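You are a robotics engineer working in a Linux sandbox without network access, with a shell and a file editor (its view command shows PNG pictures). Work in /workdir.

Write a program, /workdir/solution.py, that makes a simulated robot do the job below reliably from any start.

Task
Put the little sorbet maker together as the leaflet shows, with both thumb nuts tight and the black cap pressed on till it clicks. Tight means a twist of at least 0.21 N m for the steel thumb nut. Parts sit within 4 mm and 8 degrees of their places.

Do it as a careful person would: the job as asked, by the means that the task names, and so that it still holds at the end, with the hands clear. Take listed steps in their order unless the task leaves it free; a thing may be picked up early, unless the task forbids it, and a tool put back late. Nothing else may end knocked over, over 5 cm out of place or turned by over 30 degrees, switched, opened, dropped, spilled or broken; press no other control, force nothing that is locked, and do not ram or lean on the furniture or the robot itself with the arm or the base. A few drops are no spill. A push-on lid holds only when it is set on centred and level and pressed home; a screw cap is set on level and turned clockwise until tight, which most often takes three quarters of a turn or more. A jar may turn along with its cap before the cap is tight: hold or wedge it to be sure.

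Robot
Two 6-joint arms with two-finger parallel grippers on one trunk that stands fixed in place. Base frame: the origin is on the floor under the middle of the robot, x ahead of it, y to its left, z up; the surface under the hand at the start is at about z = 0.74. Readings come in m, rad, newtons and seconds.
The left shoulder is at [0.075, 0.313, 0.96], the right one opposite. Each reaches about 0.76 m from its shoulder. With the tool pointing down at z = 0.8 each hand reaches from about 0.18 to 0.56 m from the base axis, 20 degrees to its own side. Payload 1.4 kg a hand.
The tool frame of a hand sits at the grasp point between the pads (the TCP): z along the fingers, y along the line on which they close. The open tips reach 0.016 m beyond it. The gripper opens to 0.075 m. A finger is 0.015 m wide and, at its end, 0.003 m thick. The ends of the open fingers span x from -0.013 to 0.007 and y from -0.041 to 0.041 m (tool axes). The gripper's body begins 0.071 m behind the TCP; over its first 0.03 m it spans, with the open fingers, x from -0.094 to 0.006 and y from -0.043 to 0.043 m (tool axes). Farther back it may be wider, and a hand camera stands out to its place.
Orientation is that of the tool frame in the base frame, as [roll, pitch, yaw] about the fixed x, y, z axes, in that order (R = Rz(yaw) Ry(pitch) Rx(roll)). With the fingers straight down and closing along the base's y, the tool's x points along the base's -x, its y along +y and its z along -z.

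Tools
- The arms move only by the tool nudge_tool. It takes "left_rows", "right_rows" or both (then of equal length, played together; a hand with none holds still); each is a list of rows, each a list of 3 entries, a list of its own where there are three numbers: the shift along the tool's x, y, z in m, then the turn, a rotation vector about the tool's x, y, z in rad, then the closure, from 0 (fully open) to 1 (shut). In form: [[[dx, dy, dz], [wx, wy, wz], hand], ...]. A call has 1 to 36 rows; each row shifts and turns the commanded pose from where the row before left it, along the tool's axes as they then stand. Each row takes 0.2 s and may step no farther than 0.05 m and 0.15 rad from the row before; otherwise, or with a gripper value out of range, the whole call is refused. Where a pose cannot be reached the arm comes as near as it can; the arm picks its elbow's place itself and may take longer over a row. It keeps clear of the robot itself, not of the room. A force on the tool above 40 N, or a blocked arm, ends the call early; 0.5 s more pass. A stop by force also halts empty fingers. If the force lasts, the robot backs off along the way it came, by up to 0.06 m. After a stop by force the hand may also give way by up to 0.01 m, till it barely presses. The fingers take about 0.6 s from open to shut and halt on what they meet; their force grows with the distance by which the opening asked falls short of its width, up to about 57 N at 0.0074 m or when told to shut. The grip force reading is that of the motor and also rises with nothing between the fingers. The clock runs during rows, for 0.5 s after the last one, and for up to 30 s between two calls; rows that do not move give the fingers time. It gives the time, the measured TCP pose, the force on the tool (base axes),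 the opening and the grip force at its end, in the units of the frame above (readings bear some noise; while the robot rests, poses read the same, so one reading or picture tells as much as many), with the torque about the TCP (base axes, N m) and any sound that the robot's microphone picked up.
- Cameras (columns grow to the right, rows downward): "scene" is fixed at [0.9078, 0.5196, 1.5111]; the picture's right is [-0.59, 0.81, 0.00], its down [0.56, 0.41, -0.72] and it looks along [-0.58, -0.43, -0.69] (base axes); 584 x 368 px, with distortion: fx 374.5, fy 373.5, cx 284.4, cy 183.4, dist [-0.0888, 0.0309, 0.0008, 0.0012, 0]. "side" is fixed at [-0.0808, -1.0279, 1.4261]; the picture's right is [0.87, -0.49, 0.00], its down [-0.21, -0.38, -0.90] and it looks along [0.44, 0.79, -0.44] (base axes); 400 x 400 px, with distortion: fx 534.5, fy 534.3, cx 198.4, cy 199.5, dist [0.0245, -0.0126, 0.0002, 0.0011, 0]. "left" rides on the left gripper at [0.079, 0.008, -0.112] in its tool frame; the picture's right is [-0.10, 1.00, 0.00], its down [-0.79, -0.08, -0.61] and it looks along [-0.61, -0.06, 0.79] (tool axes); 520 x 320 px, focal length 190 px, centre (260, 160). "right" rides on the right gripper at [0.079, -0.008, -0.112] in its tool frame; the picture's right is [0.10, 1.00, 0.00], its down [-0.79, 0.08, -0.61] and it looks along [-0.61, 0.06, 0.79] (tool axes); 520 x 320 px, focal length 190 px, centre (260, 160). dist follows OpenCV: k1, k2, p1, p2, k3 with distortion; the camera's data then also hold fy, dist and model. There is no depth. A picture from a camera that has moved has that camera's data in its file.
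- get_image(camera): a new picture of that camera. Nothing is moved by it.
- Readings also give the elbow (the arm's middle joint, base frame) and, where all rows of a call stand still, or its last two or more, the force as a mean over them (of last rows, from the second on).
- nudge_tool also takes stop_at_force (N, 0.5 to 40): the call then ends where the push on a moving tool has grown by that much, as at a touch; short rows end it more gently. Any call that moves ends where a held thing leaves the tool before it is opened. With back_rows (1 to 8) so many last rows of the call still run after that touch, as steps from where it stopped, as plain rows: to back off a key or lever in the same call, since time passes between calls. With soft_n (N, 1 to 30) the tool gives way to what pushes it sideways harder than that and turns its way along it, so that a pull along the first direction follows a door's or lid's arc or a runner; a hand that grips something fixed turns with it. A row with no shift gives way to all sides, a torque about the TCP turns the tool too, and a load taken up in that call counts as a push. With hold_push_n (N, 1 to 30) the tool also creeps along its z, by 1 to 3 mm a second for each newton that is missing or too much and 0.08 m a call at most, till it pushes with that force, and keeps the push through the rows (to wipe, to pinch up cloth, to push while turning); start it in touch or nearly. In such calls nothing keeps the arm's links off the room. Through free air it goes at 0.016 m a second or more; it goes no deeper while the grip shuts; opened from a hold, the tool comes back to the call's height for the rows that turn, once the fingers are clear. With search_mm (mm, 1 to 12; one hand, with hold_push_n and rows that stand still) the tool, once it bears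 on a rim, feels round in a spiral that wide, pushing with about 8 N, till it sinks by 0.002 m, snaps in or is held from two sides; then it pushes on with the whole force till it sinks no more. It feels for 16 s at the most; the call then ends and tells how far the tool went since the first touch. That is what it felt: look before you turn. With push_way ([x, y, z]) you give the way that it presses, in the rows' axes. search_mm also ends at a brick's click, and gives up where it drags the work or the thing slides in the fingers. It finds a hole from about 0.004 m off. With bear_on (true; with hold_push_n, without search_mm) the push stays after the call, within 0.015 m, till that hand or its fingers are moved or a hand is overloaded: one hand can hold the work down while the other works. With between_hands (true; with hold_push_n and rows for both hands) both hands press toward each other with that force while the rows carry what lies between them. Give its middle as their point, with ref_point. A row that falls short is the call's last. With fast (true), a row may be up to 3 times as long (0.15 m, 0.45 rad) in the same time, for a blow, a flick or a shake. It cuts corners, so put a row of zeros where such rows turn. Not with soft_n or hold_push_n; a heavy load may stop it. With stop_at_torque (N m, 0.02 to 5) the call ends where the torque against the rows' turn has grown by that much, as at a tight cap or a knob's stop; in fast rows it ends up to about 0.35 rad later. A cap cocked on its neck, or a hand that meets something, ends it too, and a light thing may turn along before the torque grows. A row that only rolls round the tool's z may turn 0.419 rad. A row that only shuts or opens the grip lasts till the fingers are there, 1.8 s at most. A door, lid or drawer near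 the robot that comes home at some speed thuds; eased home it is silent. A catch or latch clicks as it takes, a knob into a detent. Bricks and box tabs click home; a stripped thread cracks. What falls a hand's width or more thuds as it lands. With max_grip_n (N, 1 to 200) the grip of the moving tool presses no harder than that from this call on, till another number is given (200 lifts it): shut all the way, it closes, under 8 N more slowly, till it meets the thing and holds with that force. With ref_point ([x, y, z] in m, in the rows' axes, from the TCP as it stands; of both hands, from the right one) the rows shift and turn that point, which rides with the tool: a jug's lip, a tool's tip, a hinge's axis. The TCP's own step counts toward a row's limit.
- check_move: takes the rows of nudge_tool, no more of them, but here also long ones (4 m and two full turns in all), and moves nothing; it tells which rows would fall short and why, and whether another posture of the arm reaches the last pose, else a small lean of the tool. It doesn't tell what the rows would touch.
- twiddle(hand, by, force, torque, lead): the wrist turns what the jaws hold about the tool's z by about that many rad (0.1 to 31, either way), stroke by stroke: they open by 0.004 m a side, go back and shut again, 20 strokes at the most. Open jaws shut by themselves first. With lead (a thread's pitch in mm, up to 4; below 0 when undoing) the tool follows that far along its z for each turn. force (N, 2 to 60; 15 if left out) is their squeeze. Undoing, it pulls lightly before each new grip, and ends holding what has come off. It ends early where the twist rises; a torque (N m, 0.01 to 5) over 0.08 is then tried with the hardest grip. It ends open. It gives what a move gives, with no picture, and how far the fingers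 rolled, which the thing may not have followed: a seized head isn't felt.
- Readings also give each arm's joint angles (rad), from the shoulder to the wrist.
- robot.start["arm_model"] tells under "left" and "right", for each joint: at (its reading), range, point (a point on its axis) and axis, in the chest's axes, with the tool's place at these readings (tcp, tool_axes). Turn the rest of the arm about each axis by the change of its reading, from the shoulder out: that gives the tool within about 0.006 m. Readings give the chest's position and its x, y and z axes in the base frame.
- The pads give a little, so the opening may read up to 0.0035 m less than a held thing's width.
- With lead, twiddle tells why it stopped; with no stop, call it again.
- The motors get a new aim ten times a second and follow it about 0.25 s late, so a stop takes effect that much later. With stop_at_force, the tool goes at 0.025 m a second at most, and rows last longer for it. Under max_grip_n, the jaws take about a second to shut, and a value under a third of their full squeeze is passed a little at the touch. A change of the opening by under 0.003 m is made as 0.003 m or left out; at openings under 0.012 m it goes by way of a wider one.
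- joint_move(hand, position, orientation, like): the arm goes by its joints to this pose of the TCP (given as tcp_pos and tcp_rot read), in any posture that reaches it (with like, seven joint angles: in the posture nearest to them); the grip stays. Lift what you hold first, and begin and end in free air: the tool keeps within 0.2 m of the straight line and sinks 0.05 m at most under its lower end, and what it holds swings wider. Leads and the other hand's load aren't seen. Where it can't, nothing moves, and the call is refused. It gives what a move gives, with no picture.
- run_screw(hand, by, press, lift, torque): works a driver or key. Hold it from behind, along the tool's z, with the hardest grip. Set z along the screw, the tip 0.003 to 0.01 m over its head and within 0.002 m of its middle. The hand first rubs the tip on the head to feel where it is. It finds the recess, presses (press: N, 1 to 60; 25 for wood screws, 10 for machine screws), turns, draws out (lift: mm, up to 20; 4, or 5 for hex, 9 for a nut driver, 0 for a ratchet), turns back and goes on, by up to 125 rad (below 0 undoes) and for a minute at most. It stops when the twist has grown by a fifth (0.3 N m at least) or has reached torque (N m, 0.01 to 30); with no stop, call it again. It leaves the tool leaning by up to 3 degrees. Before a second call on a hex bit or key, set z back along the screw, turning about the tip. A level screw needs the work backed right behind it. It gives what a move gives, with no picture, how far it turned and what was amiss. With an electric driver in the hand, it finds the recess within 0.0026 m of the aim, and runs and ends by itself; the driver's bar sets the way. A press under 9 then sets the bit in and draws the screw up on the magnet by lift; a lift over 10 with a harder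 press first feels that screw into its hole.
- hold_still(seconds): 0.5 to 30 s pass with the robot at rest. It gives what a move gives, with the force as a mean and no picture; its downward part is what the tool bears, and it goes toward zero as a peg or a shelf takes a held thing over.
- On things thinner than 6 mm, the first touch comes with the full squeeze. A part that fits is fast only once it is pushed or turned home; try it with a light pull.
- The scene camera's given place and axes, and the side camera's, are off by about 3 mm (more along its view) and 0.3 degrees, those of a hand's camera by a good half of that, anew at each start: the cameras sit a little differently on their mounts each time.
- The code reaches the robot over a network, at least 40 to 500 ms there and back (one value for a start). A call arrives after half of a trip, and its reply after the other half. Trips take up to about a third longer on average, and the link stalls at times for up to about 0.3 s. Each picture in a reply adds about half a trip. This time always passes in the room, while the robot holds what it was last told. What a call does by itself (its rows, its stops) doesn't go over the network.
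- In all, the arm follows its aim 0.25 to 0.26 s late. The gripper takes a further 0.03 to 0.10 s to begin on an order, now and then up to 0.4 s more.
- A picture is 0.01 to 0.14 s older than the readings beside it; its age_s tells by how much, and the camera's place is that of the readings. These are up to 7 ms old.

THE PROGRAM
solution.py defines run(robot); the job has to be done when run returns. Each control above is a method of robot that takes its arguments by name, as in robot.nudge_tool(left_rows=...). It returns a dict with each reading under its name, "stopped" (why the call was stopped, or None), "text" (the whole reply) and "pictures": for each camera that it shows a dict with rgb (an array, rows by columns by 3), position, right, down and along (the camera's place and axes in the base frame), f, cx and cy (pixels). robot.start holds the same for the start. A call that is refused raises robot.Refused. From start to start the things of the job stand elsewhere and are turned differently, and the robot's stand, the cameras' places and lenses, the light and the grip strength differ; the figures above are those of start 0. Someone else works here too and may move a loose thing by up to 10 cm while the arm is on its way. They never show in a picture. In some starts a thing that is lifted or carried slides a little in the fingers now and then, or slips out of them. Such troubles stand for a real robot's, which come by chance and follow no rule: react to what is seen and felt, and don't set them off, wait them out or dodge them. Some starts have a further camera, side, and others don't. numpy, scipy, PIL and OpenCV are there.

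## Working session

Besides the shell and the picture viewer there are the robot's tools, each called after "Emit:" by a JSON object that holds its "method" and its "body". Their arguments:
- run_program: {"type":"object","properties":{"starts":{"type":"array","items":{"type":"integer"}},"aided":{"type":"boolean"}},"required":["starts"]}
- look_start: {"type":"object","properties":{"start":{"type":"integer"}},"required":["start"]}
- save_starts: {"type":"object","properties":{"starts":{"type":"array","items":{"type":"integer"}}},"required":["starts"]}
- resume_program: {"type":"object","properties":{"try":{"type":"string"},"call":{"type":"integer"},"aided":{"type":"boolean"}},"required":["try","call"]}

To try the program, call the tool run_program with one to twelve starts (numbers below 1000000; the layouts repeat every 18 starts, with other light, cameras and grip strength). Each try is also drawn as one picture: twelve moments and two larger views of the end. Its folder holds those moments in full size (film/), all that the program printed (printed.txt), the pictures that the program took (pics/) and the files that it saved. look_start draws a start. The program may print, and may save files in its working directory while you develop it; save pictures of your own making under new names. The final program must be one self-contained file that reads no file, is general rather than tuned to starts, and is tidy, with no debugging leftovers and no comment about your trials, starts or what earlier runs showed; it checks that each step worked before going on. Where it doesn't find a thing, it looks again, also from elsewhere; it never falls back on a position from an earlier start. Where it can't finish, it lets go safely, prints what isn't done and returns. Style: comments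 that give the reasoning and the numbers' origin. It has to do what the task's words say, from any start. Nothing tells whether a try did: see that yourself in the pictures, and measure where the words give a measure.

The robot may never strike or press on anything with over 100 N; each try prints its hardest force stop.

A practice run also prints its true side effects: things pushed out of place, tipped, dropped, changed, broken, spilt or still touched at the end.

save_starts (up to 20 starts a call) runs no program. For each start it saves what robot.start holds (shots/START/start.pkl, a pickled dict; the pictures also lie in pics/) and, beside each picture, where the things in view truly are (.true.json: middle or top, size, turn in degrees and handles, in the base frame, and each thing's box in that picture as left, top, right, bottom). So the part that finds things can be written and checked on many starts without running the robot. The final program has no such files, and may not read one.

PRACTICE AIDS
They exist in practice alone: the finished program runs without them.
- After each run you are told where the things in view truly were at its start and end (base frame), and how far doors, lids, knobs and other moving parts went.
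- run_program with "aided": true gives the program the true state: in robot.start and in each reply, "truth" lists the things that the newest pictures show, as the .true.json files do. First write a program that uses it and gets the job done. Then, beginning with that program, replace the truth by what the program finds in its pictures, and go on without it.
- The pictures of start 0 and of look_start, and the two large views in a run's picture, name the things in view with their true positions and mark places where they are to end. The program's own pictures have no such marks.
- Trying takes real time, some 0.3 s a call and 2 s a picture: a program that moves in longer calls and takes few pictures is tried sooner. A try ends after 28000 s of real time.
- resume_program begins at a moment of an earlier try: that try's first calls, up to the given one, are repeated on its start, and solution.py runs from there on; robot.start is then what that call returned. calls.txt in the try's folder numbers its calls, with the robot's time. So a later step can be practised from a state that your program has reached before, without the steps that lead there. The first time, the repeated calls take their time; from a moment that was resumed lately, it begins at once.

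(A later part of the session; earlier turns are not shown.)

View /workdir/start0/pics/000_scene.png

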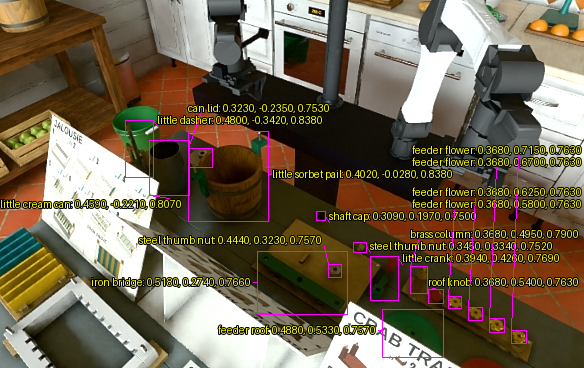

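```bash
cd /workdir && wc -l runs/019*/log.txt && cut -c1-210 runs/019_start23/log.txt | grep -v '^    tight' | sed -n 1,175p
```

```text
   391 runs/019_start19/log.txt
   902 runs/019_start23/log.txt
   609 runs/019_start25/log.txt
   684 runs/019_start27/log.txt
   801 runs/019_start28/log.txt
   131 runs/019_start30/log.txt
  3518 total
/workdir/runs/019_start23
      T 6 pail [0.398, -0.053, 0.838] -87.0 0 [0.74, 0.937]
      T 6 can [0.426, -0.233, 0.807] -91.0 0 [0.74, 0.875]
      T 6 dasher [0.405, -0.379, 0.838] 13.0 0 [0.74, 0.936]
      T 6 lid [0.281, -0.301, 0.753] -33.0 0 [0.74, 0.767]
      T 6 bridge [0.476, 0.227, 0.766] -90.0 0 [0.76, 0.772]
      T 6 crank [0.281, 0.355, 0.769] 47.0 9 [0.73, 0.809]
      T 6 nut [0.362, 0.172, 0.757] 132.0 0 [0.748, 0.766]
      T 6 nut [0.262, 0.049, 0.749] -44.0 0 [0.74, 0.758]
      T 6 cap [0.355, 0.29, 0.758] -61.0 0 [0.748, 0.768]
bench [0.4792 0.2294 0.7406] 1 0 0.55
pail [ 0.4132 -0.0514  0.739 ] 94 0 0.62
can [ 0.4439 -0.2314  0.7402] 4 0 0.48
lid [ 0.2977 -0.299   0.7402] 2 0 0.73
dasher [ 0.4215 -0.3765  0.74  ] 13 0 0.51
bridge [0.4894 0.2298 0.759 ] 90 0 0.76
crank [0.2687 0.3289 0.7416] 48 8 0.67
cap [0.3678 0.2914 0.7464] 0 0 0.67
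nut [0.3761 0.1738 0.7484] 43 0 0.67
nut [0.2762 0.0502 0.7406] 46 0 0.66
== checkpoint survey call 54 t 114.8 real 212
can right 0.3 direct True width 2.0 pitch 24 t 114.8
  sighted can [-2.8, 0.6, -2.1, -1.3, 3.7, -0.1] 0.63 208
[0]  sighted pail [-2.3, -1.8, 0.6, -4.6, 5.1, 0.4] 0.68 386
[1]  sighted dasher [-1.4, 0.4, -1.4, -0.3, -0.5, -17.1] 0.69 140
[2]  sighted can [0.8, 0.4, 0.2, 0.5, 3.0, -0.4] 0.62 438
[3]   arrive [0.6, -0.1, 0.3, 1.9, 2.3, 2.8] [-1.6, 3.4, -6.0, 4.7, 3.8, -3.2] [-1.7, 1.7, -2.1, -0.2, 2.2, -1.3]
  at pick [-0.3, 0.2, 0.2] [0.3, -0.2, -0.2, 2.1, 4.3, -1.2]
  closed [0.7, -0.7, -1.2, -4.4, 2.2, 1.0] 0.004 51.7
  lifted [-0.9, -0.8, 0.5, -3.4, -1.7, 0.4] 0.0038 [-0.1, 0.1, -5.2]
      T 64 can [0.428, -0.231, 0.847] -94.0 3 [0.777, 0.917]
  grip [1.2, 1.2, 2.8, 14.7, 4.9, 0.0] 0.32 210 0.0038
  slid? [4.7, 0.5, 3.5, 16.8, -4.5, 0.0] 0.36 203
[4]      T 66 can [0.341, -0.082, 1.023] -49.0 3 [0.953, 1.092]
  sighted pail [1.3, 1.6, -1.0, -0.9, 0.8, 7.0] 0.68 218
[5]  grip [-0.0, 1.7, 0.2, 6.1, 0.4, -0.1] 0.44 210 0.0038
  slid? [0.3, 4.7, -0.5, 17.5, 1.0, -0.2] 0.48 208
[6]  observer options 50 [-0.5   0.08  0.68  0.49 -0.08 -1.15] [-189.6, 133.4, 194.4] 1.0
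      T 70 can [0.397, -0.05, 0.973] -49.0 2 [0.904, 1.043]
  grip [-0.3, 2.8, -0.0, 24.2, 17.3, 0.0] 0.63 206 0.0038
[7]  sighted pail [0.7, -0.1, -0.5, -0.3, 0.2, 0.0] 0.76 155
[8]      T 71 can [0.397, -0.05, 0.974] -49.0 2 [0.904, 1.043]
  measured can [-0.2, 0.6, 1.1, 15.4, 1.9, -0.2] 0.75 284 [5.5, 2.1, 169.3, 34.6, -35.9, -784.5]
  measured pail [0.1, 0.2, -0.6, 0.6, -0.8, -1.2] 0.68 713 ([413.7, -50.9, 737.5], 1.0, [-0.4, 0.3, -1.9, 0.4, -2.5, 1.3])
[9]   arrive [1.3, -1.3, 1.6, 6.9, -3.6, 2.9] [-6.2, -5.2, 2.7, -3.6, 7.4, -6.8] [-2.1, 1.3, -1.2, -2.3, 1.8, -1.8]
      T 74 can [0.399, -0.054, 0.84] -49.0 0 [0.773, 0.908]
  grip [-1.1, -1.0, -0.5, -7.4, 9.5, 0.0] 0.67 160 0.0038
[10]  sighted pail [-0.1, 0.3, 1.1, -1.5, 0.3, -5.5] 0.53 544
[11]  measured can [-0.1, 0.2, -0.6, -1.9, 0.5, 0.0] 0.7 324 [-1.7, -0.3, 33.6, 4.3, 3.8, -776.3]
  measured pail [-0.1, -0.4, 0.2, -0.9, 0.9, -1.7] 0.61 1075 ([413.5, -50.9, 738.9], 1.3, [-0.1, 1.1, -1.4, 0.9, -2.5, -1.1])
[12]    trim [[-1.0, -2.5]] [3.6]
    trim [[0.5, -1.2]] [4.1]
    trim [[-0.0, -0.3]] [4.5]
  dip pail 30.0 [[-0.9, -0.8, -2.7]] [-0.4, -0.3, -1.0]
  dip pail 30.0 [[-0.7, -2.2, -7.8]] [-3.1, -0.2, -0.3]
  seat [-1.5, -0.7, 0.4, 1.0, 4.1, 3.2] [6.6, 2.7, 0.3]
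      T 83 can [0.397, -0.054, 0.821] -49.0 0 [0.754, 0.889]
  sighted pail [0.0, -0.4, -0.7, -0.4, 1.9, 3.3] 0.65 505
[13]  measured can [-0.6, 0.6, -0.0, 4.4, 2.6, -0.0] 0.7 399 [0.4, 2.4, 15.0, 8.5, -3.1, -785.3]
  measured pail [0.0, -0.1, 0.0, -1.1, 0.8, -0.1] 0.67 1115 ([413.7, -51.3, 738.2], 1.3, [-0.1, 0.5, -1.7, 0.9, -2.4, -1.3])
[14]  released at [0.4, 2.4, 1.0, 6.5, -6.0, 0.1]
== checkpoint 0can call 84 t 192.2 real 308
dasher right 0.1 direct True width 12.0 pitch 48 t 205.3
  sighted dasher [0.3, 0.0, -0.4, 1.4, 1.6, 9.6] 0.64 278
[15]  sighted dasher [1.3, -1.1, -1.1, 1.2, 0.7, 5.3] 0.65 409
[16]   arrive [-0.6, -0.2, -1.1, 2.2, 2.6, 1.0] [-1.9, 0.2, 2.7, -0.8, 3.4, -1.1] [-1.1, 0.6, -0.4, -2.2, 0.8, -0.2]
  at pick [0.5, -0.2, 0.9] [-0.5, 0.2, -0.9, 2.1, 2.5, 3.4]
  closed [-0.9, 0.2, -1.5, 2.2, 5.3, 4.2] 0.011 52.1
  lifted [0.8, 0.3, 0.5, 0.7, 1.2, 2.9] 0.011 [-0.6, -0.7, -5.8]
      T 98 dasher [0.406, -0.379, 0.876] 13.0 0 [0.777, 0.974]
  grip [-0.3, 0.5, 1.2, 0.9, -3.0, 1.2] 0.65 370 0.011
[17]      T 100 dasher [0.296, -0.128, 1.056] 94.0 10 [0.951, 1.162]
  sighted pail [0.6, -0.3, -0.3, -1.8, -0.4, -1.8] 0.56 216
[18]  grip [-0.2, -0.5, 1.0, -0.9, -3.1, 6.0] 0.57 372 0.011
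  slid? [-0.8, -0.9, 1.3, -4.0, 1.2, 4.2] 0.57 370
[19]  observer options 50 [-0.34  0.3   0.3   0.08 -0.7  -1.24] [-74.9, 125.1, 169.6] 0.8
      T 104 dasher [0.397, -0.05, 1.002] 93.0 1 [0.903, 1.1]
  grip [-0.5, 0.2, 0.1, 5.2, 5.1, 0.4] 0.58 377 0.011
  slid? [-0.7, 0.1, 0.1, 4.4, 7.0, -0.1] 0.58 376
[20]  sighted pail [0.8, -0.4, 0.2, -0.1, -0.0, -4.2] 0.59 132
[21]  measured dasher [0.7, 0.0, -0.3, -0.8, -6.5, 22.0] 0.41 860 [1.2, 3.5, 165.6, 8.3, -3.3, 40.1]
  measured pail [-0.1, 0.8, -0.7, -0.9, -0.4, -7.6] 0.61 492 ([415.1, -50.9, 737.5], 1.0, [1.4, 0.4, -2.1, -1.6, -4.3, -4.7])
  measured can [0.0, 0.6, -0.5, -0.3, -0.5, -7.5] 0.8 128 [-0.0, 1.1, 14.2, 0.1, -0.5, -785.3]
[22]   arrive [0.9, -0.2, -1.1, -2.0, -1.6, -1.6] [-0.4, 2.0, 2.5, -4.7, -2.6, -1.1] [-0.4, 1.1, -2.1, -1.5, -0.6, -0.0]
  sink can 135.0 0.8
  felt [-0.3, 4.5, 1.6, 9.3, -3.0, 4.1]
  sink can 135.0 1.1
  observer options 50 [-0.4  -0.3   0.92 -0.34 -0.6  -1.22] [-203.1, 155.8, 165.2] 1.0
      T 113 can [0.397, -0.053, 0.821] -50.0 0 [0.754, 0.889]
      T 113 dasher [0.402, -0.051, 1.005] 91.0 0 [0.907, 1.103]
  grip [-0.0, 0.4, -0.2, -1.1, 7.1, -22.6] 0.55 377 0.011
  slid? [0.3, 0.7, -0.2, 0.9, 3.2, -22.4] 0.55 379
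[23]  sighted pail [-0.5, 0.0, 0.3, 0.8, 0.7, 8.8] 0.59 117
[24]  measured dasher [0.6, 0.3, -0.2, -0.1, -3.2, -4.0] 0.61 768 [2.0, -3.6, 167.4, 2.8, -0.2, -45.0]
  measured pail [-0.4, -0.5, 0.5, 2.2, 0.0, 1.6] 0.63 565 ([414.2, -51.4, 738.3], 2.2, [1.1, 1.4, -2.3, -0.7, -3.6, -5.0])
  measured can [-0.2, -0.6, 0.6, 2.4, 0.4, 1.7] 0.74 123 [0.2, 1.1, 14.2, 0.5, -0.1, -785.3]
[25]   arrive [0.2, 0.0, 1.0, 3.0, -1.6, 0.1] [-1.0, -1.5, -0.5, -1.1, 1.8, 0.4] [-0.3, 0.9, -2.4, -1.0, -0.4, 0.1]
  sink can 135.0 -4.1
  seat [1.9, 1.0, 0.8, 4.7, -5.2, -7.3] [-1.4, -1.0, 4.2]
      T 120 dasher [0.399, -0.054, 0.856] 93.0 0 [0.758, 0.954]
  sighted pail [-1.6, 0.8, -0.4, 2.8, -0.5, -3.8] 0.68 283
[26]  measured dasher [-0.8, -1.3, -0.6, -9.1, -0.8, 22.6] 0.54 230 [-1.2, -2.4, 18.6, -7.3, 3.0, 16.5]
  measured pail [0.2, 0.4, 0.1, 0.4, 1.5, 2.6] 0.66 759 ([412.7, -50.7, 737.9], 1.6, [-1.0, 1.4, -2.5, -0.6, -4.8, -7.3])
  measured can [0.1, 0.6, 0.4, 0.4, 1.8, 2.7] 0.68 258 [0.4, 1.3, 14.3, 0.2, 0.1, -785.3]
[27]  released at [-1.2, -2.4, 0.6, -7.3, 3.0, 16.5]
== checkpoint 1dasher call 121 t 278.4 real 439
lid left 1.8 direct True width 28.0 pitch 48 t 285.7
  sighted lid [2.2, 1.0, 0.3, -0.9, -0.3, 0.0] 0.85 50
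[28]  sighted pail [-10.1, -10.0, -0.0, 0.0, -0.1, -5.4] 0.04 29
[29]  sighted lid [-0.2, -1.0, -0.7, -1.3, -1.4, 0.0] 0.75 278
[30]   arrive [-1.9, 1.7, -1.6, 5.4, 5.4, -1.4] [-1.1, -3.2, 9.2, 0.9, -2.2, -1.9] [2.4, -0.5, 3.2, -3.9, -0.5, 0.4]
  at pick [1.3, -0.5, -2.4] [-0.7, -1.4, 2.2, -10.4, -2.0, 0.3]
  closed [-0.6, -1.4, 2.0, -10.8, -0.8, -1.1] 0.0272 51.6
  lifted [0.3, -1.4, -3.0, -6.3, -0.1, -1.1] 0.0272 [-1.3, 1.9, -4.3]
      T 136 lid [0.282, -0.301, 0.781] -34.0 0 [0.767, 0.795]
  grip [-0.9, -1.0, -0.2, -8.3, -2.9, -0.0] 0.61 184 0.0272
  slid? [-0.9, -1.7, -0.4, -12.9, -4.4, -0.0] 0.61 183
[31]      T 138 lid [0.398, -0.052, 0.989] 43.0 0 [0.975, 1.002]
  sighted pail [1.1, -1.1, 1.0, -0.7, -0.9, 1.1] 0.63 395
[32]  grip [-0.3, -0.2, 0.2, -2.9, -4.2, -0.0] 0.79 183 0.0272
[33]  observer options 50 [-0.03 -0.06  0.48  0.32  0.94 -1.28] [47.2, -284.2, 144.9] 1.1
      T 142 lid [0.401, -0.053, 0.977] 44.0 1 [0.963, 0.991]
  grip [0.0, -0.0, 0.0, -0.5, -0.3, 0.0] 0.78 183 0.0272
[34]  sighted pail [0.6, -0.3, -0.2, -0.6, -2.2, 2.2] 0.68 435
[35]  measured lid [0.4, 0.0, -0.2, 1.9, 1.0, -0.0] 0.72 281 [0.0, -2.3, 225.5, -1.1, 5.4, -257.2]
  measured pail [-0.1, -0.0, 0.1, -0.5, -0.7, 0.0] 0.61 988 ([414.2, -52.1, 738.9], 0.9, [0.7, -1.2, -0.9, 3.9, -1.3, 0.5])
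  measured can [-0.2, -0.1, 0.2, -0.4, -0.8, 0.0] 0.61 229 [0.1, 1.4, 14.0, -0.1, -0.1, -785.3]
  measured dasher [-0.8, 0.4, 0.2, -0.3, -0.8, -2.5] 0.44 171 [-0.7, -1.8, 18.1, -0.1, -0.2, 14.0]
[36]   arrive [1.3, 2.4, -2.1, -2.4, -3.8, 2.6] [4.5, -8.1, 23.0, -21.1, 0.6, 3.2] [2.2, 1.5, -0.1, -1.4, -1.3, 0.6]
  sink dasher 189.0 -3.0
  sink dasher 189.0 -6.6
  sink dasher 178.0 1.1
  felt [2.5, 0.5, 1.7, -1.8, -5.3, 7.9]
  sink dasher 178.0 1.3
  observer options 50 [-0.19  0.44  0.38  1.24  0.88  1.2 ] [-50.0, -194.3, 175.8] 1.0
      T 154 dasher [0.399, -0.054, 0.856] 94.0 0 [0.758, 0.954]
      T 154 lid [0.399, -0.055, 0.98] 43.0 1 [0.965, 0.994]
  grip [-0.5, -0.1, 0.3, -1.0, 1.1, -0.0] 0.78 184 0.0272
[37]  sighted pail [0.1, 0.1, -0.8, -1.4, 0.2, -0.1] 0.65 432
[38]  measured lid [0.8, -0.2, -0.3, 0.6, 0.2, 0.0] 0.74 254 [-2.0, -0.8, 228.0, -1.5, -2.1, -264.7]
  measured pail [-0.2, -0.1, 0.1, -0.9, 0.3, 1.0] 0.66 912 ([414.0, -52.0, 738.1], 1.0, [1.0, -2.2, -1.4, 1.5, -0.2, -2.2])
  measured can [-0.3, -0.2, 0.3, -0.8, 0.2, 1.0] 0.61 256 [0.1, 1.4, 14.3, -0.1, -0.2, -785.3]
  measured dasher [-1.5, 0.0, 0.1, -0.8, -0.1, -5.0] 0.55 206 [-1.0, -1.1, 18.0, -0.5, -0.1, 10.5]
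[39]   arrive [0.9, -0.9, 1.9, 0.1, -2.5, 4.4] [-0.6, 6.5, -16.6, 11.3, 4.3, -4.3] [1.7, 2.3, -1.6, 0.1, -1.3, 0.3]
  sink dasher 189.0 -4.9
  sink dasher 178.0 -0.7
  felt [-2.6, -1.6, -11.1, 8.5, 19.2, -4.0]
  sink dasher 178.0 -15.1
  sink dasher 158.0 -8.6
   arrive [1.3, 0.3, 1.5, -5.0, -10.3, 7.5] [0.1, -3.5, 4.0, -7.5, 8.6, -4.8] [1.8, 1.7, -0.1, -1.0, -1.7, 0.7]
      T 164 dasher [0.398, -0.053, 0.856] 94.0 0 [0.758, 0.954]
      T 164 lid [0.398, -0.052, 0.906] 44.0 1 [0.893, 0.92]
  grip [-0.7, 0.2, 0.1, -0.9, 3.9, -0.0] 0.76 175 0.0272
[40]  sighted pail [-0.1, -0.7, 0.6, 0.1, -0.6, -2.5] 0.7 558
[41]  measured lid [0.3, -0.1, -0.1, 0.6, -0.9, 0.0] 0.7 264 [0.8, -0.2, 154.6, -5.8, 4.7, -251.8]
  measured pail [-0.1, -0.0, 0.1, -0.8, 0.3, 0.3] 0.68 969 ([413.7, -52.6, 738.8], 0.8, [-0.1, -2.7, -1.1, 2.0, -2.6, -1.2])
  measured can [-0.4, 0.0, 0.4, -0.9, 0.3, 0.3] 0.55 210 [0.3, 1.5, 14.3, -0.0, 0.1, -785.3]
  measured dasher [-0.5, 0.8, -0.1, -1.1, 0.2, -1.4] 0.63 68 [-0.3, -2.1, 17.9, -0.0, 0.3, 14.8]
[42]    trim [[1.3, 1.3]] [5.3]
    trim [[1.2, 0.4]] [5.6]
    trim [[0.7, -0.7]] [5.3]
    trim [[0.6, -1.0]] [5.4]
    trim [[-0.3, -0.2]] [5.4]
  dip can 135.0 [[-1.0, -0.5, -4.4]] [0.1, 1.4, -1.2]
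  seat [0.2, -0.9, 1.3, 2.5, -5.1, 1.2] [-0.4, -0.9, 0.7]
      T 174 lid [0.398, -0.054, 0.895] 43.0 0 [0.882, 0.909]
  sighted pail [-0.4, 0.1, -0.2, 0.2, 1.1, -1.0] 0.69 492
[43]  measured lid [-0.7, 0.7, 0.1, 3.5, -7.9, 0.0] 0.7 322 [-0.2, 0.3, 143.5, -13.8, -6.9, -259.2]
  measured pail [-0.2, -0.1, -0.0, -0.7, 1.4, -0.5] 0.68 923 ([413.3, -52.5, 738.6], 1.6, [-0.5, -2.7, -1.2, 2.8, -2.3, -0.5])
  measured can [-0.5, 0.1, -0.0, -0.8, 1.0, -0.4] 0.77 64 [0.4, 1.7, 14.0, -0.4, 0.0, -785.3]
  measured dasher [-0.8, 0.8, -0.1, -0.8, 1.3, -3.1] 0.69 73 [-0.3, -1.9, 17.9, -0.2, 0.2, 13.9]
[44]  released at [-0.2, 0.3, 1.5, -14.5, -5.0, 2.6]
== checkpoint 2lid call 175 t 402.6 real 633
bridge left 1.0 direct True width 30.0 pitch 42 t 411.0
  sighted bridge [-0.4, -0.4, -0.7, 0.1, -0.2, 2.9] 0.79 109
```

```bash
cd /workdir && cut -c1-200 runs/019_start23/log.txt | grep -v '^    tight' | grep -v 'measured \(can\|lid\|dasher\)' | sed -n 158,330p
```

```text
  at pick [2.1, -0.4, 0.5] [0.7, 0.4, -0.9, -1.0, 3.1, -2.5]
  closed [0.7, 0.0, -0.8, -1.1, 3.8, -1.2] 0.0298 51.4
  lifted [-2.1, -0.8, -2.1, -4.5, 15.3, 3.9] 0.0298 [-5.5, -0.4, -4.9]
      T 190 bridge [0.474, 0.227, 0.8] -90.0 1 [0.794, 0.807]
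  grip [0.4, 0.9, 0.6, -3.0, -6.5, 3.3] 0.66 112 0.0298
[48]      T 192 bridge [0.301, 0.021, 0.99] -87.0 11 [0.969, 1.011]
  sighted pail [-0.5, 0.5, 1.0, 1.1, 1.7, -1.9] 0.63 452
[49]  grip [0.2, 0.7, 0.4, 2.5, -8.9, -2.3] 0.69 112 0.0298
[50]  observer options 50 [ 0.18 -0.34  0.78 -0.07  0.66 -1.15] [0.9, -246.2, 126.3] 0.9
      T 196 bridge [0.398, -0.052, 0.981] -87.0 1 [0.974, 0.988]
  grip [-0.1, 0.0, -0.0, 0.0, -1.9, -1.7] 0.69 112 0.0298
[51]  sighted pail [-0.3, -0.3, 0.4, 0.2, -0.5, 0.0] 0.87 69
[52]  measured bridge [0.1, 0.1, 0.0, 0.0, -1.2, 1.0] 0.68 226 [1.0, 0.5, 235.7, -3.0, -2.8, 3.3]
  measured pail [0.2, -0.6, -0.3, 0.4, 0.1, -2.4] 0.67 477 ([413.6, -52.4, 739.4], 0.4, [0.2, -1.2, 1.2, 0.8, -1.4, 2.1])
[53]   arrive [0.2, 0.5, 3.0, -0.5, -1.4, 4.3] [0.5, -3.8, -5.3, 5.8, 2.4, -3.6] [0.9, 2.6, -3.0, 0.0, -1.5, -0.6]
  sink dasher 196.0 -4.8
  sink dasher 185.0 -3.9
  sink dasher 185.0 -7.1
   arrive [-0.2, 0.9, 2.1, 1.5, 0.2, 1.0] [0.9, -3.1, -4.3, 8.7, 1.0, 0.5] [0.8, 3.0, -2.5, -0.6, -1.8, -0.2]
      T 203 bridge [0.398, -0.053, 0.949] -87.0 1 [0.942, 0.956]
  grip [-0.0, -0.1, 0.0, -1.1, 2.8, -0.2] 0.62 112 0.0298
[54]  sighted pail [-0.3, 0.8, 0.1, 1.3, -0.5, -0.1] 0.86 96
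[55]  measured bridge [-0.1, 0.0, -0.1, 0.4, 2.4, -0.2] 0.66 270 [0.7, 0.3, 203.7, 5.6, -0.0, 1.2]
  measured pail [0.3, -0.5, -0.3, 0.7, -0.3, -0.6] 0.7 495 ([413.6, -52.2, 739.2], 0.7, [-0.8, -1.4, 1.5, 0.7, -2.6, 0.4])
[56]    trim [[-0.3, 0.8], [-0.6, 0.8]] [6.7, 6.7]
    trim [[-0.5, 0.0], [-0.9, -0.0]] [7.4, 7.2]
    trim [[0.2, -1.2], [0.1, -1.2]] [9.1, 7.7]
    trim [[-0.2, -1.0], [-0.7, -1.0]] [10.0, 8.3]
    trim [[-1.3, -1.0], [-0.5, -0.9]] [9.9, 8.2]
    trim [[-0.4, -0.2], [-0.1, -0.2]] [9.4, 8.1]
    trim [[-0.6, -0.4], [-0.3, -0.4]] [9.3, 8.2]
    trim [[-0.3, -0.2], [0.0, -0.2]] [9.2, 8.3]
  dip pail 197.0 [[-0.7, -0.0, -5.7], [-0.4, -0.0, -3.1]] [-0.8, -0.1, -2.3]
  dip pail 197.0 [[-1.8, -0.2, -12.8], [-0.9, -0.2, -8.3]] [-4.1, 2.4, -3.1]
  sink dasher 165.0 -7.7
  seat [1.6, -0.7, 0.4, -3.6, -1.6, 3.0] [5.0, -3.0, 2.4]
      T 218 bridge [0.399, -0.054, 0.917] -87.0 0 [0.911, 0.923]
  sighted pail [1.3, 1.6, -1.0, 1.5, -0.2, 6.7] 0.84 214
[57]  measured bridge [0.4, 0.7, -1.9, 0.4, -10.3, 3.7] 0.69 322 [-1.3, -0.8, 171.4, -11.7, 4.8, -0.7]
  measured pail [-0.0, 0.0, 0.1, 1.5, -0.2, 0.6] 0.7 593 ([414.8, -50.7, 738.2], 1.5, [1.7, -0.8, 0.1, 1.2, -2.1, 4.3])
[58]  released at [-1.3, -0.8, -0.6, -11.7, 4.8, -0.7]
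== checkpoint 3bridge call 219 t 485.9 real 770
nut left 4.8 direct True width 28.9 pitch 48 t 494.9
  sighted nut [0.1, -0.4, 0.4, -0.1, -0.3, -6.6] 0.58 50
[59]  sighted pail [-0.8, -0.7, 1.2, 0.5, -0.5, -3.9] 0.66 302
[60]  sighted nut [-0.1, 0.3, 0.0, 0.3, -1.3, -3.8] 0.73 126
[61]   arrive [-0.9, -0.5, -1.9, 1.5, 3.8, -0.3] [-2.9, 7.3, -0.9, -0.8, 0.8, -3.1] [2.2, 3.3, -1.8, -1.7, 1.2, 2.0]
  at pick [1.4, -1.0, 1.1] [-1.5, 1.3, -1.4, 13.9, 8.0, -2.0]
  closed [0.3, 0.1, -0.4, 13.2, 4.8, -3.4] 0.0244 51.6
  lifted [0.6, -0.8, 0.2, 5.9, -6.6, -4.7] 0.0244 [-0.7, 0.0, -4.8]
      T 234 nut [0.364, 0.171, 0.794] 132.0 1 [0.785, 0.803]
  grip [0.0, -0.1, -0.7, 0.3, -5.0, 0.1] 0.57 31 0.0244
  slid? [-2.6, 0.6, -4.0, -25.4, 254.4, -20.4] 0.73 42
[62]      T 236 nut [0.325, 0.144, 1.01] 153.0 16 [0.998, 1.023]
  sighted pail [-2.0, -1.5, -0.3, -1.3, -0.3, -2.1] 0.54 104
[63]  grip [0.1, -0.0, 1.6, 1.7, -3.1, -0.6] 0.49 41 0.0244
  slid? [-6.8, 11.1, -5.2, -194.6, 63.7, 38.5] 0.5 73
[64]  observer options 23 [ 0.32  0.54 -0.84  1.36  0.56  1.48] [-24.2, -103.7, 318.1] 2.0
      T 240 nut [0.393, 0.038, 0.965] 154.0 14 [0.952, 0.979]
  grip [-0.1, 0.2, 0.4, 2.2, -2.7, 0.1] 0.51 39 0.0244
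  slid? [-4.2, -5.3, 1.7, 77.4, -167.9, 7.4] 0.41 31
[65]  sighted pail [2.6, 0.1, -0.2, -0.3, -2.7, -0.7] 0.63 149
[66]  measured nut [-0.1, 0.2, 0.1, 1.1, -1.3, 0.0] 0.51 39 [92.8, 1.5, 216.0, -10.0, 7.7, -522.8]
  measured pail [0.6, -0.1, 0.2, -1.1, -0.7, 2.2] 0.71 280 ([414.9, -52.9, 739.0], 1.3, [-0.5, -1.6, -0.1, -2.3, -3.2, 2.1])
  measured bridge [0.9, 0.1, -0.0, -0.7, -1.4, -2.3] 0.78 369 [-0.7, -0.8, 171.8, -0.7, -0.4, -5.2]
[67]   arrive [-0.4, 0.1, -0.3, 2.3, -4.9, 2.9] [-2.3, 2.6, -0.3, 5.9, 5.5, -10.2] [2.3, 1.1, -0.5, -2.2, 2.4, 2.6]
      T 243 nut [0.395, 0.044, 0.951] 154.0 14 [0.937, 0.964]
  grip [0.1, -0.2, -0.1, 0.0, -2.2, 0.0] 0.44 40 0.0244
  slid? [8.7, 4.9, 0.9, 55.6, -129.0, -13.3] 0.77 31
[68]  sighted pail [-1.0, -0.7, 0.2, -1.1, -3.6, -5.1] 0.62 166
[69]      T 244 nut [0.395, 0.044, 0.95] 154.0 14 [0.937, 0.964]
  measured nut [0.2, -0.1, 0.0, -0.1, -0.0, -0.1] 0.69 39 [102.6, -9.8, 202.0, -120.2, -85.3, -529.7]
  measured pail [0.6, -0.0, 0.1, -1.9, -1.8, 0.4] 0.68 284 ([414.1, -53.5, 739.3], 2.6, [-1.4, -3.4, 0.2, 0.2, -3.1, 0.4])
  measured bridge [0.7, 0.3, -0.1, -1.4, -2.5, -3.7] 0.73 364 [-0.8, -0.8, 171.8, -0.7, -0.5, -4.7]
[70]    trim [[9.4, 5.4]] [5.0]
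    trim [[5.0, 4.0]] [-0.5]
    trim [[5.1, 4.9]] [-0.8]
    trim [[3.8, 4.7]] [-1.1]
    trim [[3.6, 4.7]] [-1.1]
    trim [[3.4, 4.6]] [-1.0]
    trim [[3.2, 4.5]] [-1.1]
    trim [[2.7, 3.6]] [-1.3]
    trim [[2.6, 3.9]] [-1.2]
  dip pail 197.0 [[2.9, 3.8, -1.3]] [-1.6, 3.9, 2.2]
  dip pail 197.0 [[2.9, 3.8, -1.3]] [-2.0, 0.0, 4.0]
  felt [-4.4, -7.4, -12.1, -34.1, 33.4, -5.6]
  sink pail 197.0 -14.6
   stroke 0 0 121 h 183.6 [-6.0, -6.5, 10.8, 44.5, -44.5, -17.0] off [-18.8, -2.9, -0.5] tq [-10.0, -70.0, 40.0] open 0.0248 22.1
   >> 591.6 None ['heard: thud'] ['heard']
      T 261 pail [0.399, -0.053, 0.838] -87.0 0 [0.74, 0.937]
      T 261 lid [0.398, -0.053, 0.895] 43.0 0 [0.882, 0.909]
      T 261 bridge [0.4, -0.054, 0.917] -87.0 0 [0.911, 0.923]
      T 261 nut [0.256, 0.153, 0.753] 30.0 50 [0.733, 0.772]
   stroke 1 120 152 h 183.5 [89.5, 413.7, -594.2, 926.5, -235.6, 947.1] off [-9.5, 8.6, 2.2] tq [30.0, 120.0, 70.0] open 0.0108 0.1
      T 264 pail [0.4, -0.053, 0.838] -88.0 0 [0.74, 0.937]
      T 264 can [0.398, -0.052, 0.821] -51.0 0 [0.754, 0.889]
      T 264 dasher [0.399, -0.053, 0.856] 93.0 0 [0.758, 0.954]
      T 264 lid [0.399, -0.053, 0.895] 42.0 0 [0.882, 0.909]
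      T 264 bridge [0.4, -0.053, 0.917] -88.0 0 [0.911, 0.923]
      T 264 nut [0.248, 0.149, 0.752] 30.0 49 [0.733, 0.771]
   stroke 2 151 152 h 183.5 [92.5, 412.1, -594.8, 938.6, -226.7, 954.5] off [-9.1, 13.1, 2.3] tq [100.0, 30.0, -30.0] open 0.0198 0.1
      T 267 can [0.399, -0.052, 0.821] -51.0 0 [0.754, 0.889]
      T 267 dasher [0.4, -0.053, 0.856] 93.0 0 [0.758, 0.954]
   stroke 3 151 151 h 183.5 [95.8, 411.6, -579.8, 931.7, -232.0, 939.8] off [-11.0, 14.5, -0.3] tq [110.0, 80.0, 10.0] open 0.0202 0.0
      T 270 pail [0.4, -0.052, 0.838] -88.0 0 [0.74, 0.937]
      T 270 can [0.399, -0.052, 0.821] -52.0 0 [0.754, 0.889]
      T 270 dasher [0.4, -0.052, 0.856] 92.0 0 [0.758, 0.954]
      T 270 lid [0.4, -0.052, 0.895] 41.0 0 [0.882, 0.909]
      T 270 bridge [0.401, -0.053, 0.917] -89.0 0 [0.911, 0.923]
   stroke 4 151 151 h 183.5 [95.9, 409.1, -577.7, 941.9, -227.2, 935.0] off [-13.6, 16.2, 0.2] tq [50.0, 50.0, -10.0] open 0.0284 0.0
      T 273 pail [0.4, -0.052, 0.838] -89.0 0 [0.74, 0.937]
      T 273 bridge [0.401, -0.052, 0.917] -89.0 0 [0.911, 0.923]
   stroke 5 151 151 h 183.5 [96.0, 409.4, -577.9, 930.9, -228.2, 937.6] off [-11.2, 15.2, -0.3] tq [90.0, 30.0, 0.0] open 0.0208 0.1
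   stroke 6 151 151 h 183.5 [97.6, 409.1, -576.6, 929.7, -229.5, 941.4] off [-10.7, 15.5, -0.4] tq [120.0, 70.0, -10.0] open 0.0202 0.0
      T 279 pail [0.401, -0.052, 0.838] -89.0 0 [0.74, 0.937]
   stroke 7 151 151 h 183.5 [97.1, 408.0, -577.1, 930.2, -227.3, 941.6] off [-10.8, 15.6, -0.1] tq [110.0, 30.0, -50.0] open 0.0242 0.1
   stroke 8 151 151 h 183.5 [98.2, 404.7, -574.0, 925.5, -224.0, 936.8] off [-10.3, 16.5, -0.1] tq [100.0, 90.0, 30.0] open 0.0218 0.2
      T 285 can [0.4, -0.052, 0.821] -52.0 0 [0.754, 0.889]
      T 285 dasher [0.401, -0.052, 0.856] 92.0 0 [0.758, 0.954]
      T 285 lid [0.4, -0.052, 0.895] 40.0 0 [0.882, 0.909]
      T 285 bridge [0.401, -0.052, 0.917] -90.0 0 [0.911, 0.923]
   stroke 9 151 151 h 183.5 [98.5, 406.8, -577.3, 935.0, -223.9, 942.8] off [-11.2, 16.9, 0.3] tq [140.0, 60.0, 0.0] open 0.0288 0.1
      T 288 pail [0.401, -0.052, 0.838] -90.0 0 [0.74, 0.937]
      T 288 can [0.4, -0.052, 0.821] -53.0 0 [0.754, 0.889]
      T 288 dasher [0.401, -0.052, 0.856] 91.0 0 [0.758, 0.954]
      T 288 lid [0.4, -0.051, 0.895] 40.0 0 [0.882, 0.909]
   stroke 10 151 151 h 183.5 [97.7, 404.0, -572.1, 923.7, -225.8, 938.1] off [-10.4, 16.0, -0.0] tq [40.0, 140.0, 10.0] open 0.0206 0.1
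      T 291 can [0.4, -0.051, 0.821] -53.0 0 [0.754, 0.889]
      T 291 lid [0.401, -0.051, 0.895] 40.0 0 [0.882, 0.909]
      T 291 bridge [0.402, -0.052, 0.917] -90.0 0 [0.911, 0.923]
   stroke 11 151 151 h 183.5 [95.0, 404.5, -574.4, 924.5, -223.2, 940.4] off [-10.5, 15.3, -0.1] tq [-10.0, 60.0, 10.0] open 0.0208 0.1
   stroke 12 151 151 h 183.5 [98.1, 403.2, -571.3, 923.0, -224.1, 941.4] off [-10.1, 16.3, -0.1] tq [180.0, 70.0, -10.0] open 0.0204 0.0
      T 297 pail [0.402, -0.052, 0.838] -90.0 0 [0.74, 0.937]
      T 297 lid [0.401, -0.051, 0.895] 39.0 0 [0.882, 0.909]
      T 297 bridge [0.402, -0.052, 0.917] -91.0 0 [0.911, 0.923]
   stroke 13 151 151 h 183.5 [96.4, 405.0, -574.1, 924.6, -222.9, 947.1] off [-10.0, 15.7, -0.3] tq [-10.0, 40.0, -40.0] open 0.0164 0.1
      T 300 can [0.401, -0.051, 0.821] -53.0 0 [0.754, 0.889]
      T 300 dasher [0.402, -0.051, 0.856] 91.0 0 [0.758, 0.954]
   stroke 14 151 151 h 183.5 [97.0, 403.7, -572.5, 922.3, -222.1, 940.4] off [-10.0, 16.1, -0.3] tq [120.0, 80.0, 0.0] open 0.0204 0.1
      T 303 pail [0.402, -0.051, 0.838] -90.0 0 [0.74, 0.937]
      T 303 dasher [0.402, -0.051, 0.856] 90.0 0 [0.758, 0.954]
   stroke 15 151 151 h 183.5 [95.2, 404.5, -574.7, 924.6, -221.6, 942.9] off [-10.3, 15.5, -0.2] tq [10.0, 30.0, -20.0] open 0.0216 0.0
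      T 306 pail [0.402, -0.051, 0.838] -91.0 0 [0.74, 0.937]
      T 306 can [0.401, -0.051, 0.821] -54.0 0 [0.754, 0.889]
      T 306 lid [0.401, -0.05, 0.895] 39.0 0 [0.882, 0.909]
   stroke 16 151 151 h 183.5 [95.6, 403.0, -572.7, 928.6, -220.5, 938.6] off [-11.6, 16.4, 0.1] tq [140.0, 30.0, -40.0] open 0.0312 0.0
      T 309 lid [0.402, -0.05, 0.895] 39.0 0 [0.882, 0.909]
      T 309 bridge [0.402, -0.052, 0.917] -92.0 0 [0.911, 0.923]
   stroke 17 151 151 h 183.5 [94.3, 401.6, -572.3, 922.4, -219.9, 940.9] off [-10.6, 15.5, 0.2] tq [0.0, 80.0, 0.0] open 0.0212 0.0
      T 312 lid [0.402, -0.05, 0.895] 38.0 0 [0.882, 0.909]
   stroke 18 151 151 h 183.5 [95.7, 402.0, -571.7, 925.5, -219.9, 941.1] off [-11.0, 16.3, 0.0] tq [40.0, 100.0, 70.0] open 0.0332 0.0
      T 315 pail [0.403, -0.051, 0.838] -91.0 0 [0.74, 0.937]
      T 315 bridge [0.403, -0.052, 0.917] -92.0 0 [0.911, 0.923]
   stroke 19 151 151 h 183.5 [96.5, 402.4, -572.6, 923.0, -221.2, 945.1] off [-10.0, 16.0, 0.1] tq [30.0, 20.0, -30.0] open 0.0252 0.0
      T 318 can [0.402, -0.051, 0.821] -54.0 0 [0.754, 0.889]
      T 318 dasher [0.403, -0.051, 0.856] 89.0 0 [0.758, 0.954]
      T 318 bridge [0.403, -0.051, 0.917] -92.0 0 [0.911, 0.923]
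   stroke 20 151 151 h 183.4 [95.6, 402.8, -573.4, 924.0, -219.5, 943.1] off [-10.3, 16.1, -0.1] tq [90.0, 10.0, -20.0] open 0.0224 0.2
      T 321 can [0.402, -0.051, 0.821] -55.0 0 [0.754, 0.889]
   stroke 21 151 151 h 183.4 [97.3, 402.4, -574.0, 920.5, -218.9, 946.1] off [-8.9, 16.4, -0.0] tq [130.0, 40.0, -10.0] open 0.0246 0.1
      T 324 pail [0.403, -0.051, 0.838] -92.0 0 [0.74, 0.937]
   stroke 22 151 151 h 183.4 [94.6, 400.0, -570.7, 922.6, -218.0, 939.8] off [-10.9, 16.1, 0.2] tq [110.0, 90.0, -10.0] open 0.0288 0.0
      T 327 can [0.402, -0.05, 0.821] -55.0 0 [0.754, 0.889]
      T 327 lid [0.403, -0.05, 0.895] 38.0 0 [0.882, 0.909]
   stroke 23 151 151 h 183.4 [95.4, 402.1, -573.7, 925.0, -218.7, 941.7] off [-10.5, 16.2, 0.2] tq [-10.0, 30.0, -20.0] open 0.0206 0.0
   stroke 24 151 151 h 183.4 [95.3, 400.1, -571.9, 925.7, -216.6, 941.6] off [-11.0, 16.6, 0.4] tq [80.0, 90.0, 10.0] open 0.0324 0.1
      T 333 lid [0.403, -0.05, 0.895] 37.0 0 [0.882, 0.909]
      T 333 bridge [0.403, -0.051, 0.917] -93.0 0 [0.911, 0.923]
   stroke 25 151 151 h 183.4 [95.0, 401.1, -575.2, 924.9, -219.4, 943.5] off [-10.1, 15.7, 1.0] tq [0.0, 80.0, 30.0] open 0.0226 0.1
   stroke 26 151 151 h 183.4 [95.5, 399.1, -571.3, 920.3, -218.0, 940.0] off [-10.0, 16.2, 0.6] tq [80.0, 20.0, -10.0] open 0.0228 0.1
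Trouble: the left arm cannot reach where it has to go t 670.7
nut left 4.0 direct True width 28.9 pitch 66 t 682.6
      T 346 lid [0.403, -0.049, 0.895] 37.0 0 [0.882, 0.909]
```

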